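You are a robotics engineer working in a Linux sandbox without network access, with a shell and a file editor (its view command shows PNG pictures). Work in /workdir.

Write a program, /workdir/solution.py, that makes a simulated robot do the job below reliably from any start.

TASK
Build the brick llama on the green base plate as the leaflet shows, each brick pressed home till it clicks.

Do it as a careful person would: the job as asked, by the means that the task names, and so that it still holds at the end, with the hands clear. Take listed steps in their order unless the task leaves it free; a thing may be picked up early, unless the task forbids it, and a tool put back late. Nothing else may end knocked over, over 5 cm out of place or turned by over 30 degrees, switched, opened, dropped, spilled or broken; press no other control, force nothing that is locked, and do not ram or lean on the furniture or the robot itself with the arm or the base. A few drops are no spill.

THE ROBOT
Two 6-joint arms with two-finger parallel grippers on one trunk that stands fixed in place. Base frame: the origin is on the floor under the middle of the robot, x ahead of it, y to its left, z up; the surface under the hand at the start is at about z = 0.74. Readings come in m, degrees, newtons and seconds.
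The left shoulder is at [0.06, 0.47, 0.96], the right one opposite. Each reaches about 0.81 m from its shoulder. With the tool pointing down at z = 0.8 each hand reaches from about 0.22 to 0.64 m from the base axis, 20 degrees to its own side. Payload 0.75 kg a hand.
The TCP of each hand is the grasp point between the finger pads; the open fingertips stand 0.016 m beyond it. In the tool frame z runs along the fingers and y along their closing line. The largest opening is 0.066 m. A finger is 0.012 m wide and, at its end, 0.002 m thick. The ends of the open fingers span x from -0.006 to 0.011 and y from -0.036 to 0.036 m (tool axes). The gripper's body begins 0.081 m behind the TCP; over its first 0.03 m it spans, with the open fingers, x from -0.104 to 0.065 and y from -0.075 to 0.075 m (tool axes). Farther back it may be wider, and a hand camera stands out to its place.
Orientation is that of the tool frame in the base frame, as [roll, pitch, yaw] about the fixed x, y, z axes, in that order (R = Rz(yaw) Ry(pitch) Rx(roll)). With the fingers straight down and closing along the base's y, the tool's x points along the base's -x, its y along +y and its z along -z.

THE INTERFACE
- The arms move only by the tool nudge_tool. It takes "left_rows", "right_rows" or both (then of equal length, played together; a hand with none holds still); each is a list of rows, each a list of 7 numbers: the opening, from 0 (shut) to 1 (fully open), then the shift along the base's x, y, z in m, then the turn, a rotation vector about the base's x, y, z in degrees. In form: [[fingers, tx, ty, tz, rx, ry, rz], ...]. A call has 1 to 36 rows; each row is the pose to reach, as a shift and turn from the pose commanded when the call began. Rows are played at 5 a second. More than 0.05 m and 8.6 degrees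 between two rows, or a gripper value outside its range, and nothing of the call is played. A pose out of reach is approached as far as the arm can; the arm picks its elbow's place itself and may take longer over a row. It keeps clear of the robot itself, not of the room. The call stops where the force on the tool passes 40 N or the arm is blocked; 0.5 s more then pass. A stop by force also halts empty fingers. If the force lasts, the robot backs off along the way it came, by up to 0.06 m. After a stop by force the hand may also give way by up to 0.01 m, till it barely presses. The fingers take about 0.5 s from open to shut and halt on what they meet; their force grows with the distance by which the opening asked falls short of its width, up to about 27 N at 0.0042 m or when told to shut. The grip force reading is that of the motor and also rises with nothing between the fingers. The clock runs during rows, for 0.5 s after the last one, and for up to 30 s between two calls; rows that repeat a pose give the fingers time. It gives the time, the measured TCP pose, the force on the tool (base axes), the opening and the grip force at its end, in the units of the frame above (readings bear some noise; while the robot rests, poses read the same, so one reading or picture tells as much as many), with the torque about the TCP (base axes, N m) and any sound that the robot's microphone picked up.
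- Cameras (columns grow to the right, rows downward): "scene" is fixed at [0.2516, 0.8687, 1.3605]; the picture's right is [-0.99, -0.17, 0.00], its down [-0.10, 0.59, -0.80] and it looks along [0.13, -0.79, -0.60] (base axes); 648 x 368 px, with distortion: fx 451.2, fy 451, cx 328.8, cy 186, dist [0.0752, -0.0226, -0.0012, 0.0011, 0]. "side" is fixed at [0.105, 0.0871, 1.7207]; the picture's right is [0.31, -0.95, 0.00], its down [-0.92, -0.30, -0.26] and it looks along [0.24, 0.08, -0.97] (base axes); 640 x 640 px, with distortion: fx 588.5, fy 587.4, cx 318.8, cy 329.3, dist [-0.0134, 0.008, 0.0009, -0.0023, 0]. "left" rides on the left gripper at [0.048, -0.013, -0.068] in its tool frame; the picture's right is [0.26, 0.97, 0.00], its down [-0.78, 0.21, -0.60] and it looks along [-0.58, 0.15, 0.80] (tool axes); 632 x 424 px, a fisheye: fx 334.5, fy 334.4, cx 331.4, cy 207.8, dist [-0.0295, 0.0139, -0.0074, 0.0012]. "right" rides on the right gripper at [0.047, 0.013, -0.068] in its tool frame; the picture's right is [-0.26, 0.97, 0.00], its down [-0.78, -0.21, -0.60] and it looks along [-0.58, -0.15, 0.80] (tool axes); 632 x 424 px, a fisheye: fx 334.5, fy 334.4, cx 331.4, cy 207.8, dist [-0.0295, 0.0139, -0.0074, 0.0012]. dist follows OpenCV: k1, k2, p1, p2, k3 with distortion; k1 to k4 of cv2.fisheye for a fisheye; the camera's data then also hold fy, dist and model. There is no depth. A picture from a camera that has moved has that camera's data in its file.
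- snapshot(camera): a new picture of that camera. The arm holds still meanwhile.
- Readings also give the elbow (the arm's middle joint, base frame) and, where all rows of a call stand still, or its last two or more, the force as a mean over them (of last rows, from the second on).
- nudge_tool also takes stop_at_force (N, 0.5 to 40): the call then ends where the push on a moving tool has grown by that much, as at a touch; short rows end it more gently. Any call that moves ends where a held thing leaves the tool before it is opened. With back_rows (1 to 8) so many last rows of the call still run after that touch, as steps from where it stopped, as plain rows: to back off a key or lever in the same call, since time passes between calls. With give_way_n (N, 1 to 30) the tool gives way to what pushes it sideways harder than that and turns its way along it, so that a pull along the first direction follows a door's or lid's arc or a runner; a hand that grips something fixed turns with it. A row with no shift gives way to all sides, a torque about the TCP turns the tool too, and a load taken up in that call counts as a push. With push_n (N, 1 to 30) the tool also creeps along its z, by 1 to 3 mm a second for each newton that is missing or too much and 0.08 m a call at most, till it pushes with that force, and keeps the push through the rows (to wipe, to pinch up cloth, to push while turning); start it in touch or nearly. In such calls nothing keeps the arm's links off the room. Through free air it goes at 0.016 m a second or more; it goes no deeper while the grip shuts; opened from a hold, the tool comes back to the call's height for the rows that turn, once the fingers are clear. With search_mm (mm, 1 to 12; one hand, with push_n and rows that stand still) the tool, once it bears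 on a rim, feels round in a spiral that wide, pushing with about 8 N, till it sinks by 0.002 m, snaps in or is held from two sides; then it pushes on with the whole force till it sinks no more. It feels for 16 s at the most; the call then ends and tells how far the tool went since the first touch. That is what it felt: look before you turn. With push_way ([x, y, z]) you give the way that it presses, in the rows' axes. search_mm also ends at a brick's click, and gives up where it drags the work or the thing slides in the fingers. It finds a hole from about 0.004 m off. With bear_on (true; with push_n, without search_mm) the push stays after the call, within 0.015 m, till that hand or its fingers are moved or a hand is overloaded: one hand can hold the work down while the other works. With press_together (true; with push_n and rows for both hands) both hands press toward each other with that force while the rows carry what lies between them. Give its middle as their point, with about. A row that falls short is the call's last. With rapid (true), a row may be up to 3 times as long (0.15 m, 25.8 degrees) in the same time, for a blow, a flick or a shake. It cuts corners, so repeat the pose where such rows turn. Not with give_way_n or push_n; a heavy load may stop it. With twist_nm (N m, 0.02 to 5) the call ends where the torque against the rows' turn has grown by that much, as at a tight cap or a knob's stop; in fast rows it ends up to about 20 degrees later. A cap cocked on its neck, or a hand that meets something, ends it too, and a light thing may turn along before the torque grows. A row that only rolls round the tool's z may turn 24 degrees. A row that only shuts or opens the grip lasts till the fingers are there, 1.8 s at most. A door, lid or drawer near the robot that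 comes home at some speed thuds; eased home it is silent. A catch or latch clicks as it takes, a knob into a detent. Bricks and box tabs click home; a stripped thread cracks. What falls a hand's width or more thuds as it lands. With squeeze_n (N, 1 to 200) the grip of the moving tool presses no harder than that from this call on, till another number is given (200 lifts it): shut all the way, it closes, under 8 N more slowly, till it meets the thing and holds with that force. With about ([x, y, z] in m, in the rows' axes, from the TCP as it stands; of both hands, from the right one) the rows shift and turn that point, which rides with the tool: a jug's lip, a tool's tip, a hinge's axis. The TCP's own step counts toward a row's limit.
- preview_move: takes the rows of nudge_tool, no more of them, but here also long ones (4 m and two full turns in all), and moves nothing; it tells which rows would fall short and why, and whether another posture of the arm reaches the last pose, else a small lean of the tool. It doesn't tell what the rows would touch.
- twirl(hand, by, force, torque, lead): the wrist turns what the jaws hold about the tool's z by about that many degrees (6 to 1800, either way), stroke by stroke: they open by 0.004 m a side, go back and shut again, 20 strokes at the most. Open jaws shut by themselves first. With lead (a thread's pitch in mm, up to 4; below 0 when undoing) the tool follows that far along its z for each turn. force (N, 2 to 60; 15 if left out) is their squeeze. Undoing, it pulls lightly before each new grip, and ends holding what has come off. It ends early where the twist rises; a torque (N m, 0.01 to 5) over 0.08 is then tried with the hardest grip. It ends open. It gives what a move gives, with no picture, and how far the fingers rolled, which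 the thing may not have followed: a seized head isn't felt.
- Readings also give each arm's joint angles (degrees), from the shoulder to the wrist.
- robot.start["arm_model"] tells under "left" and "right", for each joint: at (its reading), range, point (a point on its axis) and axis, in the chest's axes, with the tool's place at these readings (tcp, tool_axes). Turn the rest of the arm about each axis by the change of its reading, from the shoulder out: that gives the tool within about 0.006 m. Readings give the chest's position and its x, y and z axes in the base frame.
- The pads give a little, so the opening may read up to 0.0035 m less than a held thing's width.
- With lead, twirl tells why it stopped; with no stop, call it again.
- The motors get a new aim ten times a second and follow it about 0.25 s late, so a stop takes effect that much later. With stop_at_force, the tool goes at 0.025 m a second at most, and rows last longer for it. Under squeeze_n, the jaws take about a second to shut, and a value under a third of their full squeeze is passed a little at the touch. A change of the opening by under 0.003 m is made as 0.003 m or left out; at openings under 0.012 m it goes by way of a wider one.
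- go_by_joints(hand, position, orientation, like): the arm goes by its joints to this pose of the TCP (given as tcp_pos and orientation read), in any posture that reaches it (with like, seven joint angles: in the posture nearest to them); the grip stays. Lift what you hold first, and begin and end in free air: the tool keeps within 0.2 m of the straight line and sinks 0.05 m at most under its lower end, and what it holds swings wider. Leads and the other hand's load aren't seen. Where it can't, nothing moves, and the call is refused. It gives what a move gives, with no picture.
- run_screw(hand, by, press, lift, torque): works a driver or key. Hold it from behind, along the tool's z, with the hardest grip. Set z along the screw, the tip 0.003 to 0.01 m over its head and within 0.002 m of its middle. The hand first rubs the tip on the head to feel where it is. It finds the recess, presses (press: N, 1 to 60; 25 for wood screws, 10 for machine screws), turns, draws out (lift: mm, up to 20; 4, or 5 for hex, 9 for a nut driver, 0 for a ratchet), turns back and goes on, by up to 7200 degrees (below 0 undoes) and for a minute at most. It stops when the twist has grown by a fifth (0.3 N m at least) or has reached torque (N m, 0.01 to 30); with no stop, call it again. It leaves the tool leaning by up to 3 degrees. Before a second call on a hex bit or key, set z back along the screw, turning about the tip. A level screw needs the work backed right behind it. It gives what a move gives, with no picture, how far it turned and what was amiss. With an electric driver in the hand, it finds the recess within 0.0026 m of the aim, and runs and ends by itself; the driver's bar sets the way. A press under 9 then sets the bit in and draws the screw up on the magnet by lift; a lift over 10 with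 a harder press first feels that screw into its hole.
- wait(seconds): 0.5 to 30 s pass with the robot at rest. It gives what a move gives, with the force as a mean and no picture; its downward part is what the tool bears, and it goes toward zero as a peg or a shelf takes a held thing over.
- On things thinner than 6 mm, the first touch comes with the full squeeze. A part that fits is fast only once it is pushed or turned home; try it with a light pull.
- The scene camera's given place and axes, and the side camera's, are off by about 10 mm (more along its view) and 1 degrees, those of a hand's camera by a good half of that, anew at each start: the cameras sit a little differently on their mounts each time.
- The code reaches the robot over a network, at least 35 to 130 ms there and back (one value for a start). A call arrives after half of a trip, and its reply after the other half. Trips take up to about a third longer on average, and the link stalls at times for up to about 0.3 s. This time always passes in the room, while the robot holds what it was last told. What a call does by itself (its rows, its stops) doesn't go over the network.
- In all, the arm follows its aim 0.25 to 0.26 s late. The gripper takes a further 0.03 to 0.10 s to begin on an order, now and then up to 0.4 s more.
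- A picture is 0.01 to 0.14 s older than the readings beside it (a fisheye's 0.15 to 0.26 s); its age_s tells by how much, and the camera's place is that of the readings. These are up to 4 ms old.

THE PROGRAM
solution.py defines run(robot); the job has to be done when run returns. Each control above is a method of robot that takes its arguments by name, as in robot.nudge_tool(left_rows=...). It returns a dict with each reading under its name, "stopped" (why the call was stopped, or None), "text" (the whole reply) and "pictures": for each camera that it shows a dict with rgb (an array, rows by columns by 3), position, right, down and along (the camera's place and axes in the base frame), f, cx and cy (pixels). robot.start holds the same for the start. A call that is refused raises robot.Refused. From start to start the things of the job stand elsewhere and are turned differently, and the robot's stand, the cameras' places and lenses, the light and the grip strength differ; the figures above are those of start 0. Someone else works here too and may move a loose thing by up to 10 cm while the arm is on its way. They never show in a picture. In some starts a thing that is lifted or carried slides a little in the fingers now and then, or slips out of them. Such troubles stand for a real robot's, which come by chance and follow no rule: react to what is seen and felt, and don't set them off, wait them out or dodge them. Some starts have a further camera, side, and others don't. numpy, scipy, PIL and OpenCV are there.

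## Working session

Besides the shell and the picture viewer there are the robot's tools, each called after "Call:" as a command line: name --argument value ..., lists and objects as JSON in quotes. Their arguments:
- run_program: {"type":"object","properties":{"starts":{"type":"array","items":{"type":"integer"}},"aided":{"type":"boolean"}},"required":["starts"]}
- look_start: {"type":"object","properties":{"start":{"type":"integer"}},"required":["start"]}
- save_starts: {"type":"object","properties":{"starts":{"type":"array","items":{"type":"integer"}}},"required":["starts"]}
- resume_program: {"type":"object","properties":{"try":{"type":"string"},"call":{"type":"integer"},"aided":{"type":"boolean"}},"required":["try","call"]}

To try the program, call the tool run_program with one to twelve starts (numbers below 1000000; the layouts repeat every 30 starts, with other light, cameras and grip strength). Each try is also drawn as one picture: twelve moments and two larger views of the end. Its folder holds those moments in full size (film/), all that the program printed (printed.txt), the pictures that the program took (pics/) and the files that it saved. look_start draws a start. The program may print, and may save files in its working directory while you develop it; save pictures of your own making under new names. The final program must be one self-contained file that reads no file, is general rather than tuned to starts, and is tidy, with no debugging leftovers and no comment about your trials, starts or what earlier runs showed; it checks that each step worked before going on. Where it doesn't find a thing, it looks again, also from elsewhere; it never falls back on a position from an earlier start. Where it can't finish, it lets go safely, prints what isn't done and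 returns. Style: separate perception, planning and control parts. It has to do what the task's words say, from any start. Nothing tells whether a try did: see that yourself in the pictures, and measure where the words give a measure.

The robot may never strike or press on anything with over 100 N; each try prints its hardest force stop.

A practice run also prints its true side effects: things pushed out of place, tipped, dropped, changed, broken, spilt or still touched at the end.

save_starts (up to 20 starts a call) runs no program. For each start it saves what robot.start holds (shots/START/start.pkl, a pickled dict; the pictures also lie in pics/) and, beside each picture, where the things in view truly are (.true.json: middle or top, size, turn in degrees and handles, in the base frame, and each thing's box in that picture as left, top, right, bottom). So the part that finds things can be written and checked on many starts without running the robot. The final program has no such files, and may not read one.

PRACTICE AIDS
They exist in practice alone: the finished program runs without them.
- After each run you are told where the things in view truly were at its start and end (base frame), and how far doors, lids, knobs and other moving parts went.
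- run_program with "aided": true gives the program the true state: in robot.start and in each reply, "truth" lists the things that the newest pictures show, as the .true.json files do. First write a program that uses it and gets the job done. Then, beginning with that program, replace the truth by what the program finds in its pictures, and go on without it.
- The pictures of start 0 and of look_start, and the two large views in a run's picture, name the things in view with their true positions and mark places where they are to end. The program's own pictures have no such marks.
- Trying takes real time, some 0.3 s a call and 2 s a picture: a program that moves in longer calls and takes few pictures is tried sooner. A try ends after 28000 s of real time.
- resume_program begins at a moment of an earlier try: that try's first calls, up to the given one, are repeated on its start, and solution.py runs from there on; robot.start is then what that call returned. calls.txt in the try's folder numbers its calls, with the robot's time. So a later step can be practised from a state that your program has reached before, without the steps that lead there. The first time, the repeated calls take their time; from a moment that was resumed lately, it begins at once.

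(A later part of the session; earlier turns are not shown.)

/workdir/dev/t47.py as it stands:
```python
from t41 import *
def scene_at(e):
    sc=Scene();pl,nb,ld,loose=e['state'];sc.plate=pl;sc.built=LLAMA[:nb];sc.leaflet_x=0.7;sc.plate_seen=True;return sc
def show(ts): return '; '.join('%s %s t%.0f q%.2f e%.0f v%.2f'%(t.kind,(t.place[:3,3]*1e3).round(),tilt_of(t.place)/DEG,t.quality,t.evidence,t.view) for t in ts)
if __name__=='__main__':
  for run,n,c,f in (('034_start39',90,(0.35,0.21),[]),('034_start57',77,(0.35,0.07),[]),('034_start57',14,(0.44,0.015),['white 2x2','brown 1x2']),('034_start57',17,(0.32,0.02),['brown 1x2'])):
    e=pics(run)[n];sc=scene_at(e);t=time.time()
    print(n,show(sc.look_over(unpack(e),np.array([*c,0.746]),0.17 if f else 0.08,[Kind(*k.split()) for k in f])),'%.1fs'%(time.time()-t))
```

```bash
cd /workdir && python3 - <<'E'
import cv2,numpy as np
ims=[cv2.imread(f'runs/063_start205/pics/{n}.png') for n in ['081_left','083_left','092_left','094_left','097_left','105_left']]
cv2.imwrite('/tmp/v205.png',np.vstack([np.hstack(ims[:2]),np.hstack(ims[2:4]),np.hstack(ims[4:])]))
E
cat dev/raw.py; cat dev/plain.py; cat dev/build.sh
```

```text
from t47 import *
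import glob,json,truth,os
def data(f):
    d=json.load(open(f[:-4]+'.json'));d['rgb']=cv2.imread(f)[...,::-1].copy();return d
def load(run,layout):
    """calibrated pictures of an unlogged run, by number"""
    fs={int(f.split('/')[-1][:3]):f for f in sorted(glob.glob('/workdir/runs/%s/pics/*.png'%run)) if f.split('/')[-1][:3]!='000'}
    cache='/tmp/raw_%s.pkl'%run;st=truth.start(layout);K={s:Kinematics(st,s) for s in SURVEY};nom={}
    for s in SURVEY:
        T=pose(st[s+'_tcp_pos'],Rotation.from_euler('xyz',st[s+'_orientation'],degrees=True).as_matrix());nom[s]=inv(T)@camera_pose(st['pictures'][s])
    side=lambda n:'left' if 'left' in fs[n].split('/')[-1] else 'right'
    ang=lambda n:K[side(n)].angles(camera_pose(data(fs[n]))@inv(nom[side(n)]))
    def pic(eye,n,gap):
        a=ang(n);return Picture(data(fs[n]),eye.camera(a),[x@inv(eye.tool(a)) for x in finger_solids(gap)])
    if not os.path.exists(cache):
        eyes={};shots=[];first=sorted(fs)[:10]
        for s in SURVEY:
            ns=[n for n in first if side(n)==s];gaps=[FULL_GAP*(0.8 if k%2 else 1) for k in range(len(ns))]
            eyes[s]=Eye(K[s],fit_mount([(data(fs[n]),g) for n,g in zip(ns,gaps)],nom[s]))
            sh=[Shot(eyes[s],ang(n),pic(eyes[s],n,g)) for n,g in zip(ns,gaps)]
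            for x in sh: x.things=find_things(x.picture,KINDS+[PLATE],x.picture.eye[:3,3]+[.07,0,0],.22)
            calibrate(sh);shots+=sh
        calibrate(shots);pickle.dump(eyes,open(cache,'wb'))
    eyes=pickle.load(open(cache,'rb'))
    return lambda n,gap=0.055:pic(eyes[side(n)],n,gap),eyes
import sys; sys.path.insert(0,'/workdir/dev')
from dev import *
def run(robot):
    drive(DBuilder(robot))
#!/bin/bash
cd /workdir; cat src/*.py > dev/lib.py; python3 -m py_compile dev/lib.py
```

View /tmp/v205.png

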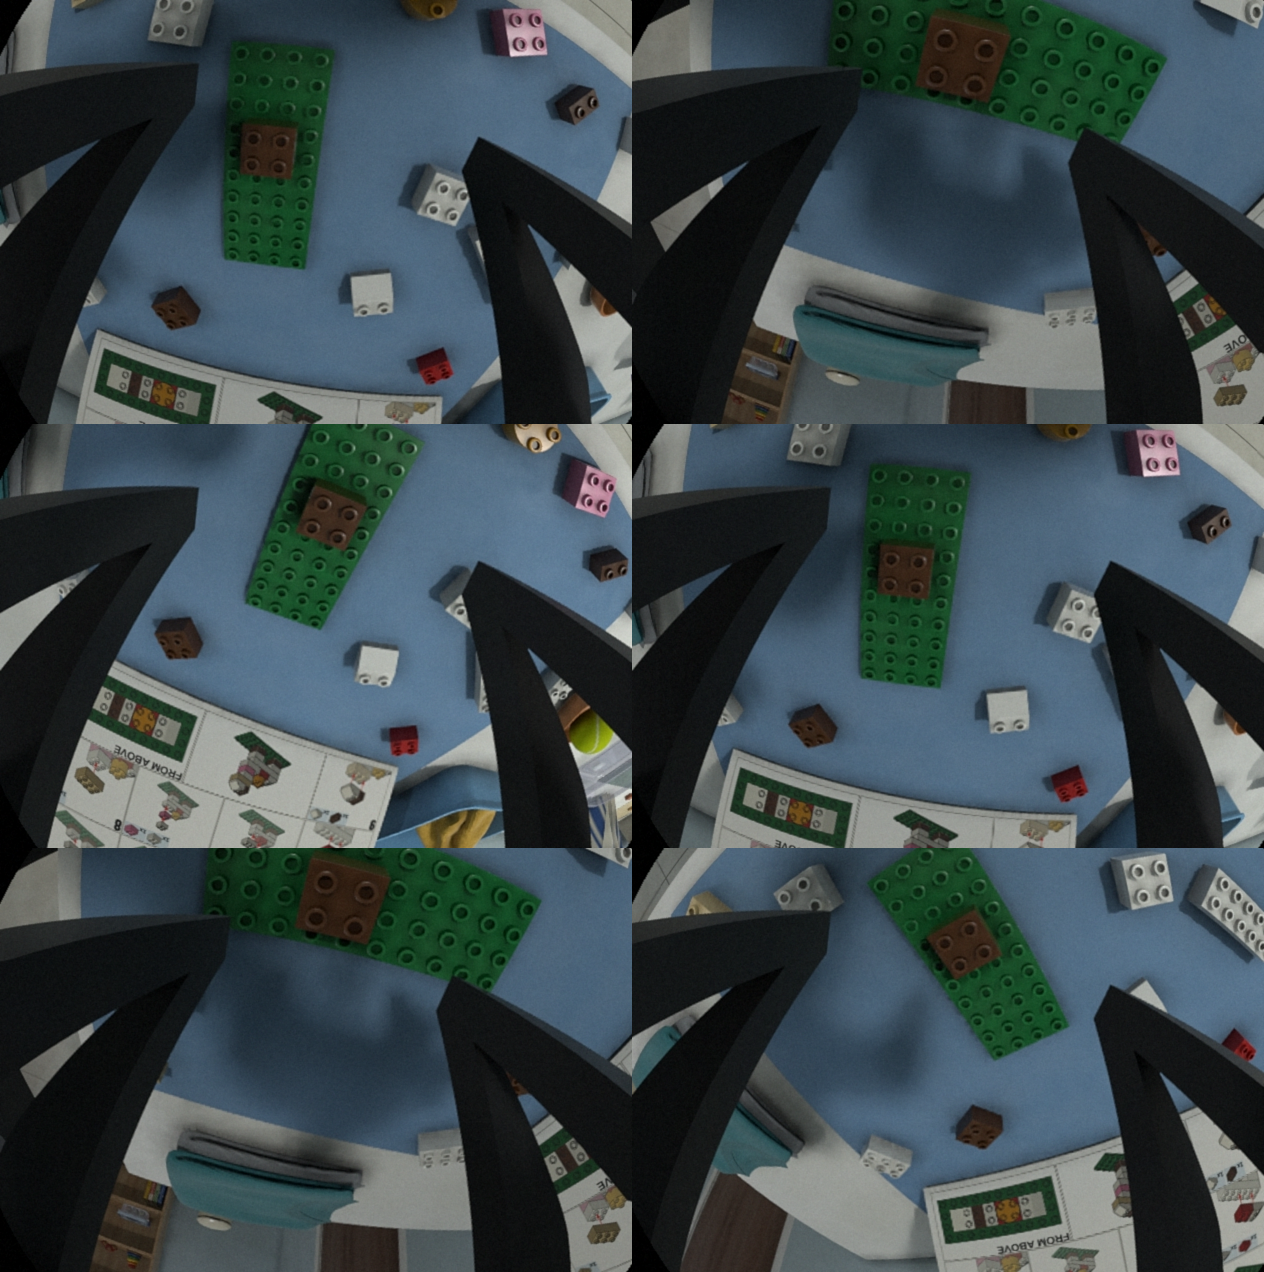

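```bash
cd /workdir && cat src/d_detect.py src/f_scene.py
```

```text
# ----- Finding bricks -----

# The part of the table that is searched, as its least and greatest x and y.
AREA = np.array([[0.20, -0.42], [0.72, 0.58]])


class Overhead:
    """A picture redrawn from straight above, one pixel to the mm, for matching outlines against its edges."""

    WAYS = 16

    def __init__(self, picture, low, high, floor):
        self.picture, self.low, self.floor = picture, low, floor
        self.z = floor + BRICK_HEIGHT
        xs, ys = (np.arange(a, b, 0.5 * MM) for a, b in zip(low, high))
        points = grid(xs, ys, [self.z]).reshape(len(xs), len(ys), 3)
        self.image = cv2.pyrDown(sample(picture.image, picture.project(points)))
        rough = points[::8, ::8]
        clear = picture.shows(rough.reshape(-1, 3), 2 * MM).reshape(rough.shape[:2])
        self.clear = cv2.resize(clear.astype(np.float32), self.image.shape[1::-1]) > 0.99
        level = cv2.blur(self.image.mean(2), (7, 7))[..., None] + 20
        dx, dy = (cv2.Sobel(self.image, cv2.CV_32F, *order) / (6 * level) for order in ((0, 1), (1, 0)))
        xx, yy, xy = (dx * dx).mean(2), (dy * dy).mean(2), (dx * dy).mean(2)
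        self.size = np.sqrt(xx + yy)
        self.way = 0.5 * np.arctan2(2 * xy, xx - yy)
        self.way += np.pi * (np.cos(self.way) * dx.mean(2) + np.sin(self.way) * dy.mean(2) < 0)
        self.weight = clearness(self.size) * (self.size / (cv2.dilate(self.size, np.ones((3, 3))) + 1e-6)) ** 2
        self.responses = self.edge_responses()

    def edge_responses(self):
        """For each direction, where an edge brightens toward it, and then where one runs across it at all."""
        signed = [cv2.dilate(self.weight * np.maximum(np.cos(self.way - angle), 0) ** 6, np.ones((3, 3)))
                  for angle in (np.arange(self.WAYS) * 2 * np.pi / self.WAYS).astype(np.float32)]
        either = np.maximum(signed, np.roll(signed, self.WAYS // 2, 0))
        return np.concatenate([signed, either]).astype(np.float32) * self.clear - np.float32(CHANCE) * self.clear

    def spots(self):
        """Places with edges in more than one direction, the strongest first."""
        weight = self.weight * self.clear
        total, cos, sin = (cv2.GaussianBlur(weight * part, (0, 0), 9)
                           for part in (1, np.cos(2 * self.way), np.sin(2 * self.way)))
        busy = total - np.hypot(cos, sin)
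        peaks = np.argwhere((busy == cv2.dilate(busy, np.ones((21, 21)))) & (busy > 0.03))
        return self.low + peaks[np.argsort(-busy[tuple(peaks.T)])] * MM

    def patches(self, colour):
        """The middles of patches of a colour that are about as large as a brick."""
        mask = (self.clear & (self.picture.colours(self.image) == colour)).astype(np.uint8)
        _, _, stats, middles = cv2.connectedComponentsWithStats(cv2.morphologyEx(mask, cv2.MORPH_OPEN, np.ones((5, 5))))
        areas = stats[:, cv2.CC_STAT_AREA]
        return self.low + middles[(200 < areas) & (areas < 4500), ::-1] * MM

    def flatten(self, points):
        eye = self.picture.eye[:3, 3]
        rays = points - eye
        return (eye[:2] + rays[:, :2] * ((self.z - eye[2]) / rays[:, 2:]) - self.low) / MM

    def match(self, shape, place, radius):
        """The best level shift of a brick from a place, by up to the radius, and its score."""
        seen = facing(shape.sketch, apply(inv(place), self.picture.eye[:3, 3])).moved(place)
        pixels = self.flatten(seen.points)
        along, out = (self.flatten(seen.points + 1e-4 * v) - pixels for v in (seen.tangents, seen.outward))
        normals = along[:, ::-1] * [-1, 1]
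        flip = ((normals * out).sum(1) < 0) ^ (seen.kinds == RIM)
        ways = np.round((np.arctan2(normals[:, 1], normals[:, 0]) / np.pi + flip) * self.WAYS / 2).astype(int)
        maps = ways % self.WAYS + self.WAYS * ~np.isin(seen.kinds, (HOLE, RIM))
        steps = np.arange(-int(radius / MM), int(radius / MM) + 1, 2)
        rows, columns = (np.clip(np.round(pixels[:, k, None]).astype(int) + steps, 0, self.clear.shape[k] - 1)
                         for k in (0, 1))
        values = self.responses[maps[:, None, None], rows[:, :, None], columns[:, None, :]]
        scores = np.tensordot(EDGE_TRUST[seen.kinds], values, 1)
        best = np.unravel_index(np.argmax(scores), scores.shape)
        return scores[best], shifted(place, np.r_[steps[list(best)] * MM, 0])

    def search(self, shape, spot, radius, rest=np.eye(4)):
        """The poses of a shape near a spot with their scores, the best first."""
        stride = min(10 * DEG, 2.5 * MM / norm(shape.half))
        span = 2 * np.pi / (shape.turns if abs(rest[2, 2]) > 0.99 else 1)
        yaws = np.linspace(0, span, int(span / stride), endpoint=False)
        matches = [self.match(shape, flat_pose(*spot, self.floor, yaw) @ rest, radius) for yaw in yaws]
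        return sorted(matches, key=lambda match: -match[0])

    def colours_near(self, spot):
        row, column = ((spot - self.low) / MM).astype(int)
        window = np.s_[max(row - 14, 0):row + 15, max(column - 14, 0):column + 15]
        names, counts = np.unique(self.picture.colours(self.image[window][self.clear[window]]), return_counts=True)
        return set(names[counts > 50])

    def guesses(self, attitudes, spot):
        """Of attitudes (kind, rest), those that match best near a spot, as (kind, place)."""
        colours = self.colours_near(spot)
        matches = [(*self.search(kind.shape, spot, norm(kind.shape.half) + 4 * MM, rest)[0], kind)
                   for kind, rest in attitudes if kind.colour in colours]
        matches.sort(key=lambda match: -match[0])
        return [(kind, place) for score, place, kind in matches[:5] if score > max(0.4 * matches[0][0], 0)]


@dataclass(eq=False)
class Thing:
    """A brick or the plate as a picture showed it; view is 1 where it was seen whole, near and from above."""

    kind: Kind
    place: np.ndarray
    quality: float = 1.0
    evidence: float = 0.0
    view: float = 1.0

    @property
    def middle(self):
        return apply(self.place, self.kind.shape.middle)

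    @property
    def upright(self):
        return tilt_of(self.place) < 35 * DEG

    @property
    def planes(self):
        return self.kind.shape.planes @ inv(self.place)

    def gap_to(self, points):
        return outside(points, self.planes)

    def overlaps(self, other):
        if norm(self.middle - other.middle) > norm(self.kind.shape.half) + norm(other.kind.shape.half):
            return False
        level = shifted(other.place, (self.middle - other.middle) * UP)
        return (self.gap_to(apply(level, other.kind.shape.filling)) < 0).mean() > 0.08


def fallen_evidence(picture, kind, fit):
    """The evidence of a fit in which edges that lie on one another count once, and studs of the wrong colour tell."""
    sights = unit(apply(fit.place, fit.seen.points) - picture.eye[:3, 3]) * norm((fit.place - picture.eye)[:3, 3])
    crowds = KDTree(sights).query_ball_point(sights, 1.1 * MM, return_length=True)
    studs = apply(fit.place, np.concatenate(kind.shape.studs[:, None] + grid([-2, 2], [-2, 2], [2.5]) * MM))
    foreign = picture.shows(studs) & ~np.isin(picture.colours_at(studs), (kind.colour, "black"))
    return 1.3 * EDGE_TRUST[fit.seen.kinds] @ ((fit.agreement - CHANCE) / crowds) - 20 * foreign.mean()


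def judged(picture, kind, fit):
    """A fit as a thing, weighed by how well its edges and its colour agree with the picture."""
    shape = kind.shape
    filling = apply(fit.place, shape.filling)
    clear = picture.shows(filling)
    colours = picture.colours_at(filling[clear])
    shade = min((colours == "black").sum(), len(colours) / 2)
    purity = (colours == kind.colour).sum() / max(len(colours) - shade, 1)
    evidence = fit.evidence() if tilt_of(fit.place) < 35 * DEG else fallen_evidence(picture, kind, fit)
    evidence -= EDGE_TRUST[fit.seen.kinds].sum() * max(0.9 - purity, 0)
    sight = picture.eye[:3, 3] - fit.place[:3, 3]
    view = clear.mean() ** 2 * min(0.15 / norm(sight), 1) * min(unit(sight)[2] / 0.75, 1)
    return Thing(kind, fit.place, fit.quality() * np.interp(purity, [0, 0.9], [0.4, 1]), evidence, view)


def stands_out(picture, thing):
    """Whether what lies round a brick in the picture is mostly of another colour."""
    eye = picture.eye[:3, 3]
    around = apply(thing.place, box_skin(thing.kind.shape.box[[0, -1]].T + [-5 * MM, 5 * MM], 6 * MM))
    around = around[~hidden(2 * around - eye, eye, thing.planes, 2 * MM) & picture.shows(around)]
    return (picture.colours_at(around) != thing.kind.colour).sum() > 0.7 * len(around)


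def covers(picture, thing, fit):
    """Whether a brick, if it were there, would hide edges of a fit that the picture plainly shows."""
    return fit.quality(hidden(apply(fit.place, fit.seen.points), picture.eye[:3, 3], thing.planes)) > 0.35


def fitted(picture, kind, place):
    """A roughly placed thing, fitted to the picture."""
    first = np.clip(3 * MM * picture.focal[0] / norm(place[:3, 3] - picture.eye[:3, 3]), 4, 10)
    turn = np.kron(np.eye(2), place[:3, :3])
    fit = fit_outline([(picture, kind.shape.outline)], place, turn.T @ spread(3, 5, 5, 5) @ turn,
                      (first, 0.65 * first, 3, 2, 2))
    return judged(picture, kind, fit)


def lowered(picture, shape, place, floor):
    """A pose moved along the line of sight till the brick touches that floor."""
    sight = place[:3, 3] - picture.eye[:3, 3]
    return shifted(place, sight * (floor - apply(place, shape.solid)[:, 2].min()) / sight[2])


def best_lie(picture, thing):
    """A fallen brick may have its studs at either end and lie on the board or beside it: the best such fit."""
    shape, options = thing.kind.shape, [thing]
    steps = np.arange(-7.5, 8, 1.5) * MM
    for yaw, floor in grid([0, np.pi], [BOARD_Z, TABLE_Z]):
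        place = lowered(picture, shape, pose(thing.middle, yaw * UP) @ pose(-thing.middle) @ thing.place, floor)
        starts = best_guesses(picture, shape.outline, place, flat_poses(grid(steps, steps, [0], [0])) @ place)
        options += [fitted(picture, thing.kind, start) for start in starts]
    return max(options, key=lambda option: option.evidence)


def refined(picture, thing):
    """A brick that fits only in part may lie otherwise or stand tilted, as on the board's edge: the best such fit."""
    if thing.kind == PLATE or not 0.2 < thing.quality < 0.66:
        return thing
    if not thing.upright:
        return best_lie(picture, thing)
    shape = thing.kind.shape
    top = shape.studs.mean(0)
    level = pose(apply(thing.place, top), (0, 0, yaw_of(thing.place)))
    tilts = [0 * UP] + [13 * DEG * rot((0, 0, angle))[0] for angle in np.arange(8) * np.pi / 4]
    options = [fitted(picture, thing.kind, lowered(picture, shape, level @ pose(turn=tilt) @ pose(-top), TABLE_Z))
               for tilt in tilts]
    best = fitted(picture, thing.kind, max(options, key=lambda option: option.evidence).place)
    return best if best.evidence > thing.evidence + 5 else thing


def find_things(picture, kinds, centre, radius, fallen=(), floor=BOARD_Z):
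    """The things of these kinds in a square of the table; the kinds under fallen may also lie on a side or lean."""
    low, high = np.maximum(centre[:2] - radius, AREA[0]), np.minimum(centre[:2] + radius, AREA[1])
    if min(high - low) < 0.04:
        return []
    overhead = Overhead(picture, low, high, floor)
    upright = [(kind, np.eye(4)) for kind in kinds]
    lying = [(kind, rest) for kind in fallen for rest in kind.shape.fallen()]
    leaning = [(kind, rest) for kind in fallen for rest in kind.shape.leaning() if floor == BOARD_Z]
    spots = np.concatenate([*map(overhead.patches, sorted({kind.colour for kind in fallen})), overhead.spots()[:40]])
    found = []
    for attitudes, refinements, least_evidence in ((upright, 2, 3), (lying, 4, 3), (leaning, 1, 55)):
        for spot in spots:
            settled = [t for t in found if t.quality > 0.55 and (t.upright or attitudes is lying)]
            if any(t.gap_to(np.r_[spot, t.middle[2]]) < 8 * MM for t in settled):
                continue
            fits = [fitted(picture, kind, place) for kind, place in overhead.guesses(attitudes, spot)]
            fits = [t for t in fits if t.upright or floor > BOARD_Z or t.evidence > 70 or stands_out(picture, t)]
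            fits = [refined(picture, t) for t in sorted(fits, key=lambda t: -t.evidence)[:refinements]]
            found += [t for t in fits if t.evidence > least_evidence]
    return apart(found, lambda thing: thing.evidence)


def apart(things, merit):
    """Of things that would fill the same room, the one with the most merit."""
    kept = []
    for thing in sorted(things, key=merit, reverse=True):
        if not any(other.overlaps(thing) or thing.overlaps(other) for other in kept):
            kept.append(thing)
    return kept


def fit_held(picture, kind, tool, expected):
    """A brick between the pads, where it may have slid along them or turned about their closing line."""
    pads = tool @ pose(FINGERTIP - [0, 0, 5 * MM])
    slides = grid(np.arange(-8, 9, 2) * MM, np.array([-1, 0, 1]) * MM, np.arange(-6, 9, 2) * MM,
                  [0], np.arange(-20, 21, 4) * DEG, [0])
    guesses = pads @ np.array([pose(slide[:3], slide[3:]) for slide in slides]) @ inv(pads) @ expected
    sizes = np.r_[3 * MM, 0.7 * MM, 3 * MM, 1 * DEG, 5 * DEG, (5 if kind.form == "round" else 1) * DEG]
    turn = np.kron(np.eye(2), tool[:3, :3].T @ expected[:3, :3])
    return fit_among(picture, kind.shape.outline, expected, guesses, turn.T @ np.diag(sizes ** -2.0) @ turn)


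def fit_model(picture, built, expected):
    """The plate with the bricks on it, standing within a few mm of where it is expected."""
    steps = np.arange(-4.5, 5, 1.5) * MM
    guesses = expected @ flat_poses(grid(steps, steps, [0], np.array([-2, 0, 2]) * DEG))
    return fit_among(picture, model_outline(built), expected, guesses, spread(3, 1.5, 0.5, 2))


def find_model(pictures, built, guesses):
    """The fit of the plate and its bricks that the pictures bear out best, up to some studs from a guess."""
    views = [(picture, model_outline(built)) for picture in pictures]

    def fit_at(place):
        return fit_outline(views, place, spread(2, 1.5, 0.5, 1.5), (4, 2, 2))

    best = max((fit_at(fit_model(pictures[0], built, guess).place) for guess in guesses), key=Fit.evidence)
    for _ in range(4):
        beside = [fit_at(best.place @ pose((x * PITCH, y * PITCH, 0))) for x, y in ((1, 0), (-1, 0), (0, 1), (0, -1))]
        better = max(beside, key=Fit.evidence)
        if better.evidence() < best.evidence() + 12:
            break
        best = better
    return best


# ----- The scene -----

# Heights to keep above where cloth, or something bulkier, lies beside the play board.
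CLOTH_Z = 0.784
BULKY_Z = 0.820


def board_planes(points):
    """Upright planes round points that are given by x and y."""
    return np.insert(hull_planes(points), 2, 0, axis=1)


class Scene:
    """What is known of the table: the loose bricks, the plate with what is built on it, the board, the leaflet."""

    CELL = 4 * MM

    def __init__(self):
        self.loose = []
        self.built = []
        self.plate = None
        self.plate_seen = False
        self.board = board_planes(grid(*AREA.T))
        self.leaflet_x = 0.62
        self.heights = np.full((1, 1), BULKY_Z)

    @property
    def to_do(self):
        return LLAMA[len(self.built):]

    def missing(self):
        """The kinds of brick of which fewer are known, and not merely guessed, than are still needed."""
        return list(Counter(step.kind for step in self.to_do) - Counter(t.kind for t in self.loose if t.evidence))

    def model(self, built=None):
        """The plate and the bricks on it, as shapes with their poses."""
        parts = [] if self.plate is None else model_parts(self.built if built is None else built)
        return [(shape, self.plate @ place) for shape, place in parts]

    def on_board(self, points, margin):
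        return outside(points * [1, 1, 0], self.board) < -margin

    def height_under(self, points):
        """How high the things beside the board may stand under these points."""
        cells = np.clip(((points[:, :2] - AREA[0]) / self.CELL).astype(int), 0, np.array(self.heights.shape) - 1)
        return self.heights[tuple(cells.T)]

    def map_table(self, pictures):
        """Finds the blue board, the leaflet's foot where the board passes out of sight, and bulky bystanders."""
        xs, ys = (np.arange(low, high + 0.05, self.CELL) for low, high in AREA.T)
        cells = grid(xs, ys, [BOARD_Z])
        seen, blue, bulky, cloth = np.zeros((4, len(cells)), bool)
        for picture in pictures:
            rgb = sample(picture.image, picture.project(cells))
            clear = picture.shows(cells) & (norm(cells - picture.eye[:3, 3]) < 0.45)
            blue |= clear & (norm(hue_of(rgb) - picture.cast) < 0.14)
            colours = picture.colours(rgb)
            bulky |= clear & np.isin(colours, ("board", "yellow", "green"))
            cloth |= clear & (colours == "teal")
            seen |= clear

        def blobs(mask, size):
            return cv2.morphologyEx(mask.reshape(len(xs), -1).astype(np.uint8), cv2.MORPH_OPEN, np.ones((size, size)))

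        count, labels = cv2.connectedComponents(blobs(blue, 3), connectivity=4)
        if count < 2:
            return
        board = labels == 1 + np.bincount(labels.ravel())[1:].argmax()
        columns = board[:, board.sum(0) > 0.5 * board.sum(0).max()]
        self.leaflet_x = xs[-1] - np.median(columns[::-1].argmax(0)) * self.CELL
        front = cells[board.ravel() & (cells[:, 0] < self.leaflet_x), :2]
        self.board = board_planes(front)
        beside = ~self.on_board(cells, -20 * MM) & (cells[:, 0] < self.leaflet_x)
        high = cv2.dilate(blobs(bulky & beside, 8), np.ones((9, 9)))
        low = cv2.dilate(blobs((cloth | ~seen) & beside, 6), np.ones((19, 19))) & beside.reshape(high.shape)
        self.heights = np.select([high > 0, low > 0], [BULKY_Z, CLOTH_Z], BOARD_Z)

    def gap_to_model(self, thing):
        """How far the inside of a brick is from the plate and the llama; negative where they would overlap."""
        filling = apply(thing.place, thing.kind.shape.filling)
        gaps = [outside(apply(inv(place), filling), shape.planes).min() for shape, place in self.model()]
        return min(gaps, default=1)

    def lies_on_model(self, thing):
        return thing.middle[2] > BOARD_Z + 10 * MM + PLATE_HEIGHT / 2 and self.gap_to_model(thing) < 10 * MM

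    def plausible(self, thing):
        """Whether a finding is clear enough, and lies where a thing can lie."""
        like_the_table = thing.kind.colour == "white" and not thing.upright and not self.on_board(thing.middle, 0)
        needed = 0.6 if like_the_table else 0.4
        return (thing.quality > needed and thing.evidence > 18 and thing.view > 0.12 and thing.middle[2] > TABLE_Z
                and AREA[0, 0] < thing.middle[0] < self.leaflet_x and self.gap_to_model(thing) > -1 * MM)

    def masked(self, picture):
        """The picture with the plate and the bricks on it counted as in the way."""
        return picture.behind(shape.planes @ inv(place) for shape, place in self.model())

    def learn(self, picture, found):
        """Takes in and gives back the bricks of a picture; drops known ones that it plainly shows to be gone."""
        for old in list(self.loose):
            filling = apply(old.place, old.kind.shape.filling)
            others = [t.planes for t in self.loose if not t.overlaps(old)]
            if picture.shows(filling).mean() > 0.5 and norm(old.middle - picture.eye[:3, 3]) < 0.3:
                again = refined(picture, fitted(picture, old.kind, old.place))
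                found = found + [again]
                if again.quality < 0.4 and again.view > 0.4:
                    found += find_things(picture, [old.kind], old.middle, 0.03 + old.kind.shape.half[0])
                if again.quality < 0.2 and again.view > 0.4 and picture.behind(others).shows(filling).mean() > 0.7:
                    self.loose.remove(old)
        new = apart(filter(self.plausible, found), lambda thing: thing.evidence)
        self.loose = apart(new + self.loose, lambda t: t.evidence * t.view * (1 if t in new else 0.7))
        return new

    def look_over(self, picture, centre, radius, fallen=()):
        """Learns the bricks in a square of the table; the kinds under fallen may lie on a side or on the llama."""
        kinds = list({step.kind: None for step in self.to_do})
        found = find_things(self.masked(picture), kinds, centre, radius, fallen)
        if fallen and self.plate_seen and norm(self.plate[:2, 3] - centre[:2]) < radius + 0.05:
            found += self.strays(picture, fallen)
        return self.learn(self.masked(picture), found)

    def strays(self, picture, kinds):
        """Bricks of these kinds that have come down on the plate or on the llama."""
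        model, found = fit_model(picture, self.built, self.plate), []
        for layer in range(self.built[-1].layer + 2 if self.built else 1):
            floor = self.plate[2, 3] + PLATE_HEIGHT + STUD_HEIGHT + layer * BRICK_HEIGHT
            found += find_things(self.masked(picture), kinds, self.plate[:3, 3], 0.11, kinds, floor)
        return [thing for thing in found if self.lies_on_model(thing) and not covers(picture, thing, model)]

    def locate_plate(self, pictures, guesses):
        """Finds the plate near one of the guesses; tells whether it did."""
        fit = find_model(pictures, self.built, guesses)
        if fit.quality() > 0.4 and fit.evidence() > 30:
            self.plate, self.plate_seen = fit.place, True
            return True
        return False

    def track_plate(self, picture):
        """Follows the plate in a close picture; tells whether it is still there. A mere glimpse counts for little."""
        outline = model_outline(self.built)
        glimpse = len(picture.visible(outline, self.plate).points) < 100
        if glimpse:
            fit = fit_outline([(picture, outline)], self.plate, spread(0.7, 0.5, 0.2, 0.4), (3, 2, 2))
        else:
            fit = fit_model(picture, self.built, self.plate)
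        if fit.quality() > 0.35:
            self.plate = fit.place
        return glimpse or fit.quality() > 0.35

    def search_plate(self, picture):
        """Looks for the plate all over a picture; tells whether it was found."""
        overhead = Overhead(picture, np.maximum(picture.eye[:2, 3] - 0.25, AREA[0]),
                            np.minimum(picture.eye[:2, 3] + 0.25, AREA[1]), BOARD_Z)
        green = overhead.clear & (picture.colours(overhead.image) == PLATE.colour)
        green[int((self.leaflet_x - overhead.low[0]) / MM):] = False
        if green.sum() < 1500:
            return False
        middle = overhead.low + np.median(np.argwhere(green), 0) * MM
        matches = overhead.search(PLATE.shape, middle, 60 * MM)[:2]
        return self.locate_plate([picture], [place @ turn for _, place in matches for turn in PLATE.shape.alike()])

    def absent(self, picture):
        """The steps whose bricks a picture of the llama ought to show and does not."""
        fit = find_model([picture], self.built, [self.plate])
        parts = [fit.seen.owners == number + 1 for number in range(len(self.built))]
        return [step for step, part in zip(self.built, parts) if part.sum() > 30 and fit.quality(part) < 0.2]
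```

```bash
cd /workdir && python3 - <<'E'
import cv2,numpy as np
ims=[cv2.imread(f'runs/063_start205/pics/{n}.png') for n in ['047_right','050_right','054_left','058_right','064_right','068_right','070_right','072_right']]
cv2.imwrite('/tmp/v205b.png',cv2.resize(np.vstack([np.hstack(ims[i:i+2]) for i in range(0,8,2)]),None,fx=.85,fy=.85))
E
```

```text
(no output)
```

View /tmp/v205b.png

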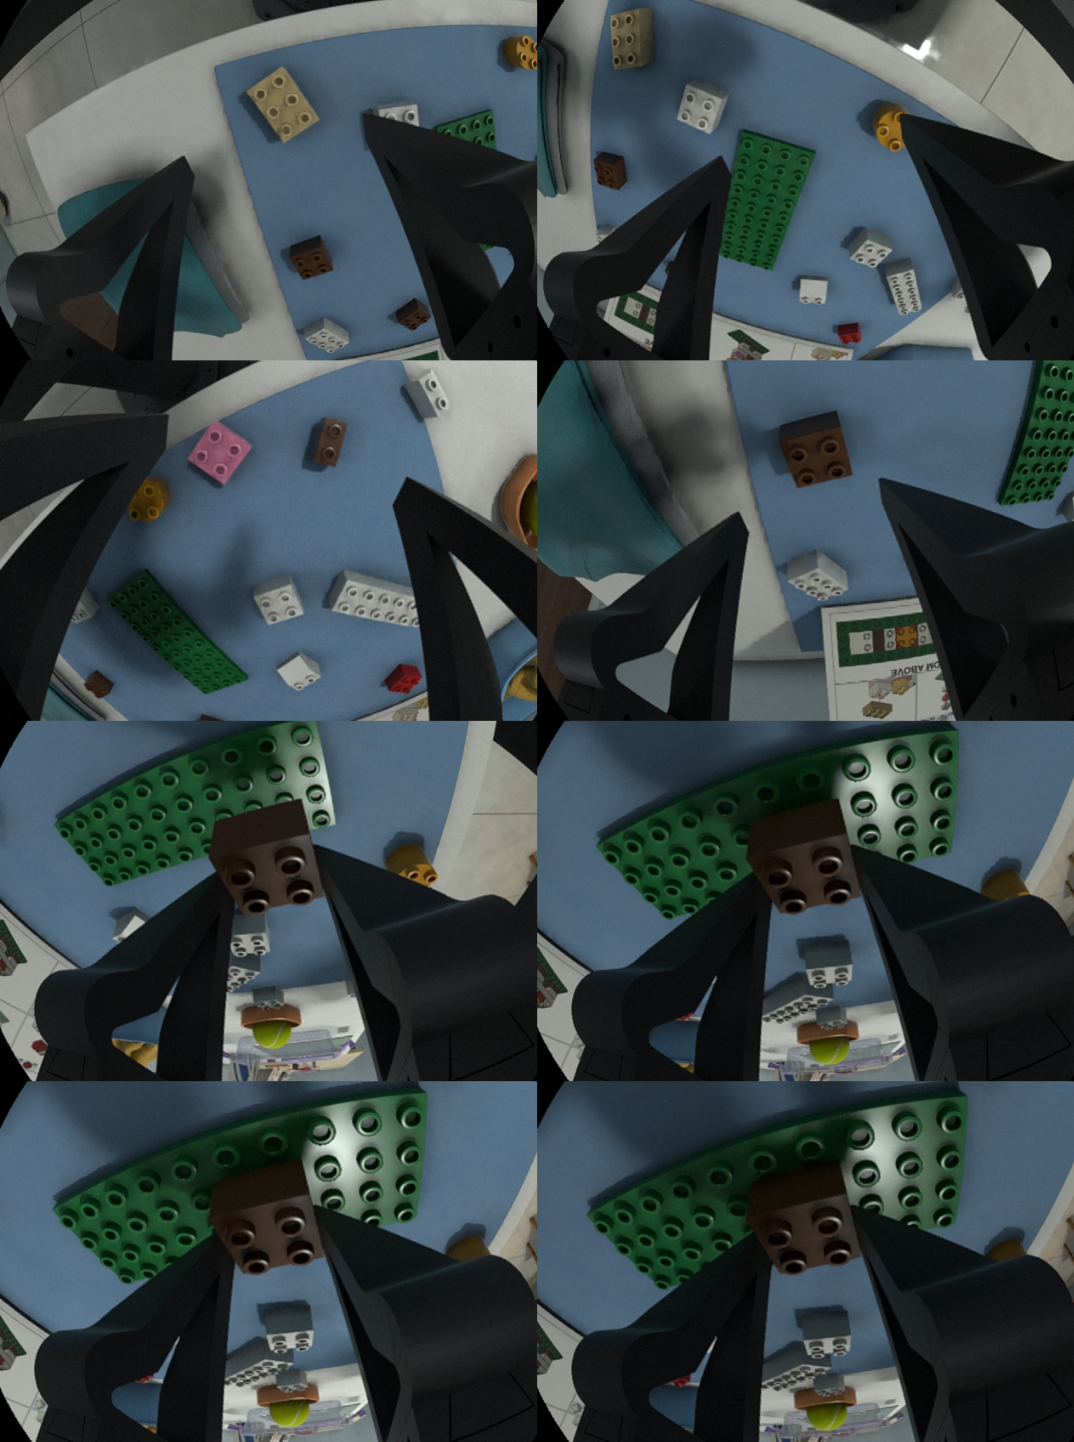

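```bash
cd /workdir && sed -n 1,330p src/i_build.py
```

```text
# Spots on the table from which each hand's camera surveys it, with the heading of the hand in degrees.
SURVEY = {"right": [(0.36, -0.14, -30), (0.52, -0.14, -30), (0.44, -0.10, 30), (0.32, -0.02, 0)],
          "left": [(0.32, 0.08, 0), (0.37, 0.12, -30), (0.52, 0.18, -30), (0.48, 0.20, 30), (0.32, 0.30, 0),
                   (0.36, 0.38, 30)]}
PARKING = {"left": pose((0.30, 0.47, 1.0), tool_axes(0, 0)), "right": pose((0.30, -0.47, 1.0), tool_axes(0, 0))}
MOST_MOVES = 120
SWEEPS_IN_VAIN = 6


@dataclass(eq=False)
class Load:
    """The brick between the fingers: its kind, its pose in the tool frame, its grasp, and all that rides with it."""

    kind: Kind
    place: np.ndarray
    grasp: Grasp
    parts: list

    @property
    def width(self):
        return self.grasp.width

    def hides(self, picture, tool):
        """A picture from that tool pose with the brick counted as in the way."""
        return picture.behind([hull_planes(apply(tool @ self.place, self.kind.shape.box))])

    def points(self):
        """Points on the outside of the load, in the tool frame."""
        return np.concatenate([apply(self.place @ place, box_skin(shape.box[[0, -1]].T, 17 * MM))
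                               for shape, place in self.parts])


class Builder:
    """Carries out the planner's moves, checking each by sight and feel."""

    def __init__(self, robot):
        self.ear = Ear()
        self.arms = {side: Arm(robot, side, self.ear) for side in SURVEY}
        self.scene = Scene()
        self.planner = Planner(self.scene, {side: arm.kinematics for side, arm in self.arms.items()})
        self.arm = None
        self.load = None
        self.trouble_spot = None
        self.surveyed = False
        self.sweeps = 0
        self.unfound = []

    # ----- Getting about -----

    def travel(self, goal):
        """Takes the working hand, with its load, to a tool pose by a clear way."""
        arm, load = self.arm, self.load
        room = Room(self.scene, model=load is None or len(load.parts) == 1)
        gap = load.width if load else max(arm.gap, arm.opening)
        arm.follow(room.route(arm.kinematics, arm.tool, goal, gap, load and load.points()))

    def park(self, side):
        self.arm = self.arms[side]
        if norm((self.arm.tool - PARKING[side])[:3, 3]) > 0.03:
            self.travel(PARKING[side])

    def use(self, side):
        """Makes one arm the working one, with the other out of its way."""
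        if self.arm is not self.arms[side]:
            self.park("left" if side == "right" else "right")
            self.arm = self.arms[side]

    # ----- Looking -----

    def viewpoint(self, side, spot, heading):
        """A clear pose within reach from which the camera looks down on a spot, or None."""
        arm, room = self.arms[side], Room(self.scene)
        past_load = 0.55 * np.sign(arm.nominal[1, 3]) * bool(self.load)
        turns, leans = np.array([0, -25, 25, -50, 50]) * DEG, np.arange(-15, 31, 5) * DEG
        for distance, turn, lean in grid([0.22, 0.29], turns, leans):
            sight = arm.nominal[:3, 3] + arm.nominal[:3, :3] @ unit(np.array([past_load, -0.28, 1])) * distance
            axes = tool_axes(heading + turn, lean)
            tool = pose(spot - axes @ sight, axes)
            if arm.kinematics.reaches(tool, 15 * MM) and room.clearance(arm.kinematics, tool, FULL_GAP) > 25 * MM:
                return tool
        return None

    def look(self):
        """A picture of the working hand's camera, with the held brick counted as in the way."""
        picture = self.arm.look()
        return self.load.hides(picture, self.arm.tool) if self.load else picture

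    def look_at(self, spot, heading):
        """A picture of a spot from above, by the working hand if it can get there; None if no hand can."""
        for side in sorted(self.arms, key=lambda side: side != self.arm.side)[:1 if self.load else 2]:
            tool = self.viewpoint(side, spot, heading)
            if tool is not None:
                self.use(side)
                self.arm.opening = 0 if self.load else FULL_GAP
                self.travel(tool)
                return self.look()
        return None

    def survey_with(self, side):
        """Takes one hand's survey pictures, finds its camera's mount from the fingers in them, and calibrates it."""
        self.use(side)
        arm, taken = self.arm, []
        for number, (x, y, heading) in enumerate(SURVEY[side]):
            tool = self.viewpoint(side, np.array([x, y, BOARD_Z]), heading * DEG)
            if tool is not None:
                arm.opening = FULL_GAP * (0.8 if number % 2 else 1)
                self.travel(raised(tool, 8 * MM))
                arm.land(tool, 8 * MM * UP)
                taken.append((arm.snapshot(), arm.angles, arm.gap))
        arm.eye.mount = fit_mount([(data, gap) for data, _, gap in taken], arm.nominal)
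        shots = [Shot(arm.eye, angles, arm.picture(data, angles, gap)) for data, angles, gap in taken]
        for shot in shots:
            shot.things = find_things(shot.picture, KINDS + [PLATE], shot.picture.eye[:3, 3] + [0.07, 0, 0], 0.22)
        calibrate(shots)
        return shots

    def survey(self):
        """Calibrates both arms and their cameras, and maps the table."""
        scene = self.scene
        scene.heights[:] = BOARD_Z + 0.04
        shots = [shot for side in SURVEY for shot in self.survey_with(side)]
        calibrate(shots)
        for arm in self.arms.values():
            arm.kinematics.limits += arm.eye.offsets[:, None]
        scene.map_table([shot.picture for shot in shots])
        plates = [(t, shot) for shot in shots for t in shot.things if t.kind == PLATE and scene.plausible(t)]
        plates.sort(key=lambda entry: -entry[0].evidence)
        if plates:
            scene.locate_plate([shot.picture for _, shot in plates[:3]], [plates[0][0].place])
        for shot in shots:
            picture = scene.masked(shot.picture)
            bricks = [fitted(picture, thing.kind, thing.place) for thing in shot.things if thing.kind != PLATE]
            scene.learn(picture, [refined(picture, brick) for brick in bricks])
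        self.surveyed = True

    def sweep(self, done):
        """Looks the table over, from the spot of the last trouble outward and each time from elsewhere, till done."""
        scene, self.sweeps = self.scene, self.sweeps + 1
        spots = list(grid([0.32, 0.49], [-0.15, 0.02, 0.19, 0.36], [BOARD_Z]))
        if self.trouble_spot is not None:
            first = np.r_[self.trouble_spot[:2], BOARD_Z]
            spots = [first, first] + sorted(spots, key=lambda spot: norm(spot - first))
        for number, spot in enumerate(spots):
            picture = self.look_at(spot, (0, 40, -40)[(number + self.sweeps - 1) % 3] * DEG)
            if picture is not None:
                if scene.plate is None or not scene.plate_seen:
                    scene.search_plate(picture)
                scene.look_over(picture, spot, 0.17, scene.missing())
            if done():
                return

    def search(self):
        """Looks for the plate and for bricks that are not known, unless that has just been in vain."""
        scene = self.scene
        next_known = any(thing.kind == scene.to_do[0].kind for thing in scene.loose)
        if not scene.plate_seen or not next_known or set(scene.missing()) - set(self.unfound):
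            self.sweep(lambda: scene.plate_seen and not scene.missing())
            self.unfound = scene.missing()
        if not scene.plate_seen:
            raise Mishap("the plate is not to be seen")

    def find_plate(self, picture):
        """Finds the plate about where it was, or gives it up as moved."""
        if not self.scene.locate_plate([picture], [self.scene.plate]):
            self.scene.plate_seen = False
            self.scene.search_plate(picture)
            raise Mishap("the plate is not where it was")

    # ----- Taking and laying down -----

    def seize(self, place, grasp, room):
        """Brings the open fingers along their length round a brick at that place, and shuts them."""
        arm, tool = self.arm, place @ grasp.approach
        arm.opening = room.opening(arm.kinematics, [tool, backed(tool, 15 * MM)], grasp.span) or grasp.span + 7 * MM
        for _ in range(3):
            arm.land(tool, -12 * MM * tool[:3, 2])
            error = difference(tool, arm.tool)[:3]
            if error[2] < -5 * MM or norm(error) < 2.5 * MM:
                break
        if norm(error) > 5 * MM:
            raise Mishap("the fingers do not get round the brick")
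        arm.grip(0, rows=5)

    def confirm(self, move):
        """Looks for the brick of a move under the hand and gives its place; None if it is not where it was.

        If it could not be made out from here before, and has since been seen again from elsewhere, that counts.
        """
        scene, brick, shape = self.scene, move.brick, move.brick.kind.shape
        picture = self.arm.look()
        seen = scene.look_over(picture, brick.middle, 0.06 + shape.half[0], [] if brick.upright else [brick.kind])
        for thing in seen:
            place = shape.turned_like(thing.place, move.place)
            if thing.kind == brick.kind and near(move.place, place, 8 * MM, 10 * DEG):
                return place
        if self.planner.wariness(move.side, move.approach) and not any(map(brick.overlaps, seen)):
            return move.place
        self.planner.failures.append((move.side, move.approach))
        scene.loose = [t for t in scene.loose if t is not brick] + [t for t in seen if t not in scene.loose]
        scene.look_over(picture, brick.middle, 0.16)
        return None

    def pick(self, move):
        """Takes hold of the loose brick; tells whether it was still where the move takes it to be."""
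        arm, scene, kind = self.arm, self.scene, move.brick.kind
        arm.opening = min(move.grasp.span + 20 * MM, FULL_GAP)
        self.travel(hovering(move.approach))
        place = self.confirm(move)
        if place is None:
            return False
        scene.loose = [thing for thing in scene.loose if not thing.overlaps(Thing(kind, place))]
        self.seize(place, move.grasp, Room(scene))
        self.load = Load(kind, move.grasp.held(arm.tool, place), move.grasp, [(kind.shape, np.eye(4))])
        self.check_grip()
        if not (move.step and near(move.place, move.goal, ON_SEAT, 10 * DEG)):
            arm.straight(raised(arm.tool, PLACE_HOVER))
        return True

    def holds(self):
        """Whether the gap between the fingers is that of the load."""
        return self.load.width - 5 * MM < self.arm.gap < self.load.grasp.span + 3 * MM

    def check_grip(self):
        if not self.holds():
            raise Mishap(f"the {self.load.kind} is not in the fingers")

    def see_load(self):
        """Takes a picture, finds the held brick in it, and gives the picture with that brick in the way."""
        arm, load = self.arm, self.load
        self.check_grip()
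        picture = arm.look()
        fit = fit_held(picture, load.kind, arm.tool, arm.tool @ load.place)
        if fit.quality() > 0.25:
            load.place = inv(arm.tool) @ fit.place
        return load.hides(picture, arm.tool)

    def holding(self, place):
        """The tool pose that puts the held brick at that place."""
        return place @ inv(self.load.place)

    def loosen(self, room):
        """Opens the fingers as far as there is room for them."""
        arm, width = self.arm, self.load.width
        arm.grip(room.opening(arm.kinematics, [arm.tool], width) or width + 7 * MM)

    def release(self, room):
        """Lets go and lifts the hand; a finger that lies under the brick is first drawn out."""
        self.loosen(room)
        self.load = None
        if abs(self.arm.tool[2, 1]) > 0.5:
            self.arm.straight(backed(self.arm.tool, 30 * MM))
        self.arm.straight(raised(self.arm.tool, PLACE_HOVER))

    def put_down(self, goal):
        """Lays the held brick on the board; where it has slipped too far to come level, it is let go askew."""
        arm, scene, load = self.arm, self.scene, self.load
        self.travel(raised(self.holding(goal), PLACE_HOVER))
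        scene.look_over(self.see_load(), goal[:3, 3], 0.08)
        if any(thing.gap_to(apply(goal, load.kind.shape.filling)).min() < 12 * MM for thing in scene.loose):
            raise Mishap("something lies where the brick was to go")
        tool = self.holding(goal)
        if not self.planner.can_place(arm.side, Room(scene), tool, load.width):
            tool = goal @ load.grasp.tool
        lowest = apply(tool @ load.place, load.kind.shape.solid)[:, 2].min()
        arm.land(raised(tool, BOARD_Z + 0.5 * MM - lowest), 10 * MM * UP, touching=True)
        self.release(Room(scene))
        self.trouble_spot = goal[:3, 3]
        evidence = 60 if tilt_of(goal) < 1 * DEG else 0
        scene.loose.append(Thing(load.kind, load.kind.shape.settled(goal), evidence=evidence, view=0.6))

    def lay_aside(self):
        """Lays the held brick on the nearest free spot."""
        arm, load = self.arm, self.load
        shape, place = load.kind.shape, arm.tool @ load.place
        rest = np.eye(4) if tilt_of(place) < 35 * DEG else shape.resting(place[:3, :3])
        for goal in self.planner.free_goals(arm.side, load.grasp, shape, rest, arm.tool[:3, 3], Room(self.scene)):
            return self.put_down(goal)
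        raise Mishap("there is no free spot for the brick")

    def lower_load(self):
        """Lowers the load where it is, as far as there is room, and lets it go."""
        arm, scene, load = self.arm, self.scene, self.load
        room, tool, points = Room(scene, model=len(load.parts) == 1), arm.tool, load.points()
        while room.clearance(arm.kinematics, tool, arm.gap, points) > 1 * MM:
            tool = raised(tool, -1 * MM)
        with suppress(Mishap):
            arm.straight(tool)
        if len(load.parts) > 1:
            scene.plate = arm.tool @ load.place @ load.parts[0][1]
        self.release(room)

    def site_is_taken(self, site):
        """Looks whether a brick has come to lie where the plate is to go."""
        picture = self.look_at(site[:3, 3], 0)
        seen = self.scene.look_over(picture, site[:3, 3], 0.13) if picture else []
        return any(brick in seen for brick in self.planner.blockers(site))

    def set_down_plate(self, goal):
        """Lifts the plate and brings the brick by which it is held to the goal; tells whether it came right down."""
        arm = self.arm
        arm.straight(raised(arm.tool, PLACE_HOVER))
        self.travel(raised(self.holding(goal), PLACE_HOVER))
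        self.see_load()
        arm.land(self.holding(goal), 10 * MM * UP, touching=True)
        return (arm.tool - self.holding(goal))[2, 3] < 6 * MM

    def carry_plate(self, move):
        """Carries the plate by a brick that is fast on it; if it lands on something, it is taken back."""
        arm, scene, step = self.arm, self.scene, move.step
        if self.site_is_taken(move.goal @ inv(step.place)):
            return
        self.use(move.side)
        arm.opening = min(move.grasp.span + 20 * MM, FULL_GAP)
        self.travel(hovering(move.approach))
        self.find_plate(arm.look())
        others = [other for other in scene.built if other is not step]
        origin = scene.plate @ step.place
        self.seize(origin, move.grasp, Room(scene, built=others))
        parts = [(shape, inv(step.place) @ place) for shape, place in model_parts(scene.built)]
        self.load = Load(step.kind, move.grasp.held(arm.tool, origin), move.grasp, parts)
        scene.plate_seen, self.trouble_spot = False, move.goal[:3, 3]
        self.check_grip()
        arrived = self.set_down_plate(move.goal)
        if not arrived:
            self.set_down_plate(origin)
        scene.plate = (move.goal if arrived else origin) @ inv(step.place)
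        self.make_fast(step)
        self.release(Room(scene, built=others))
```

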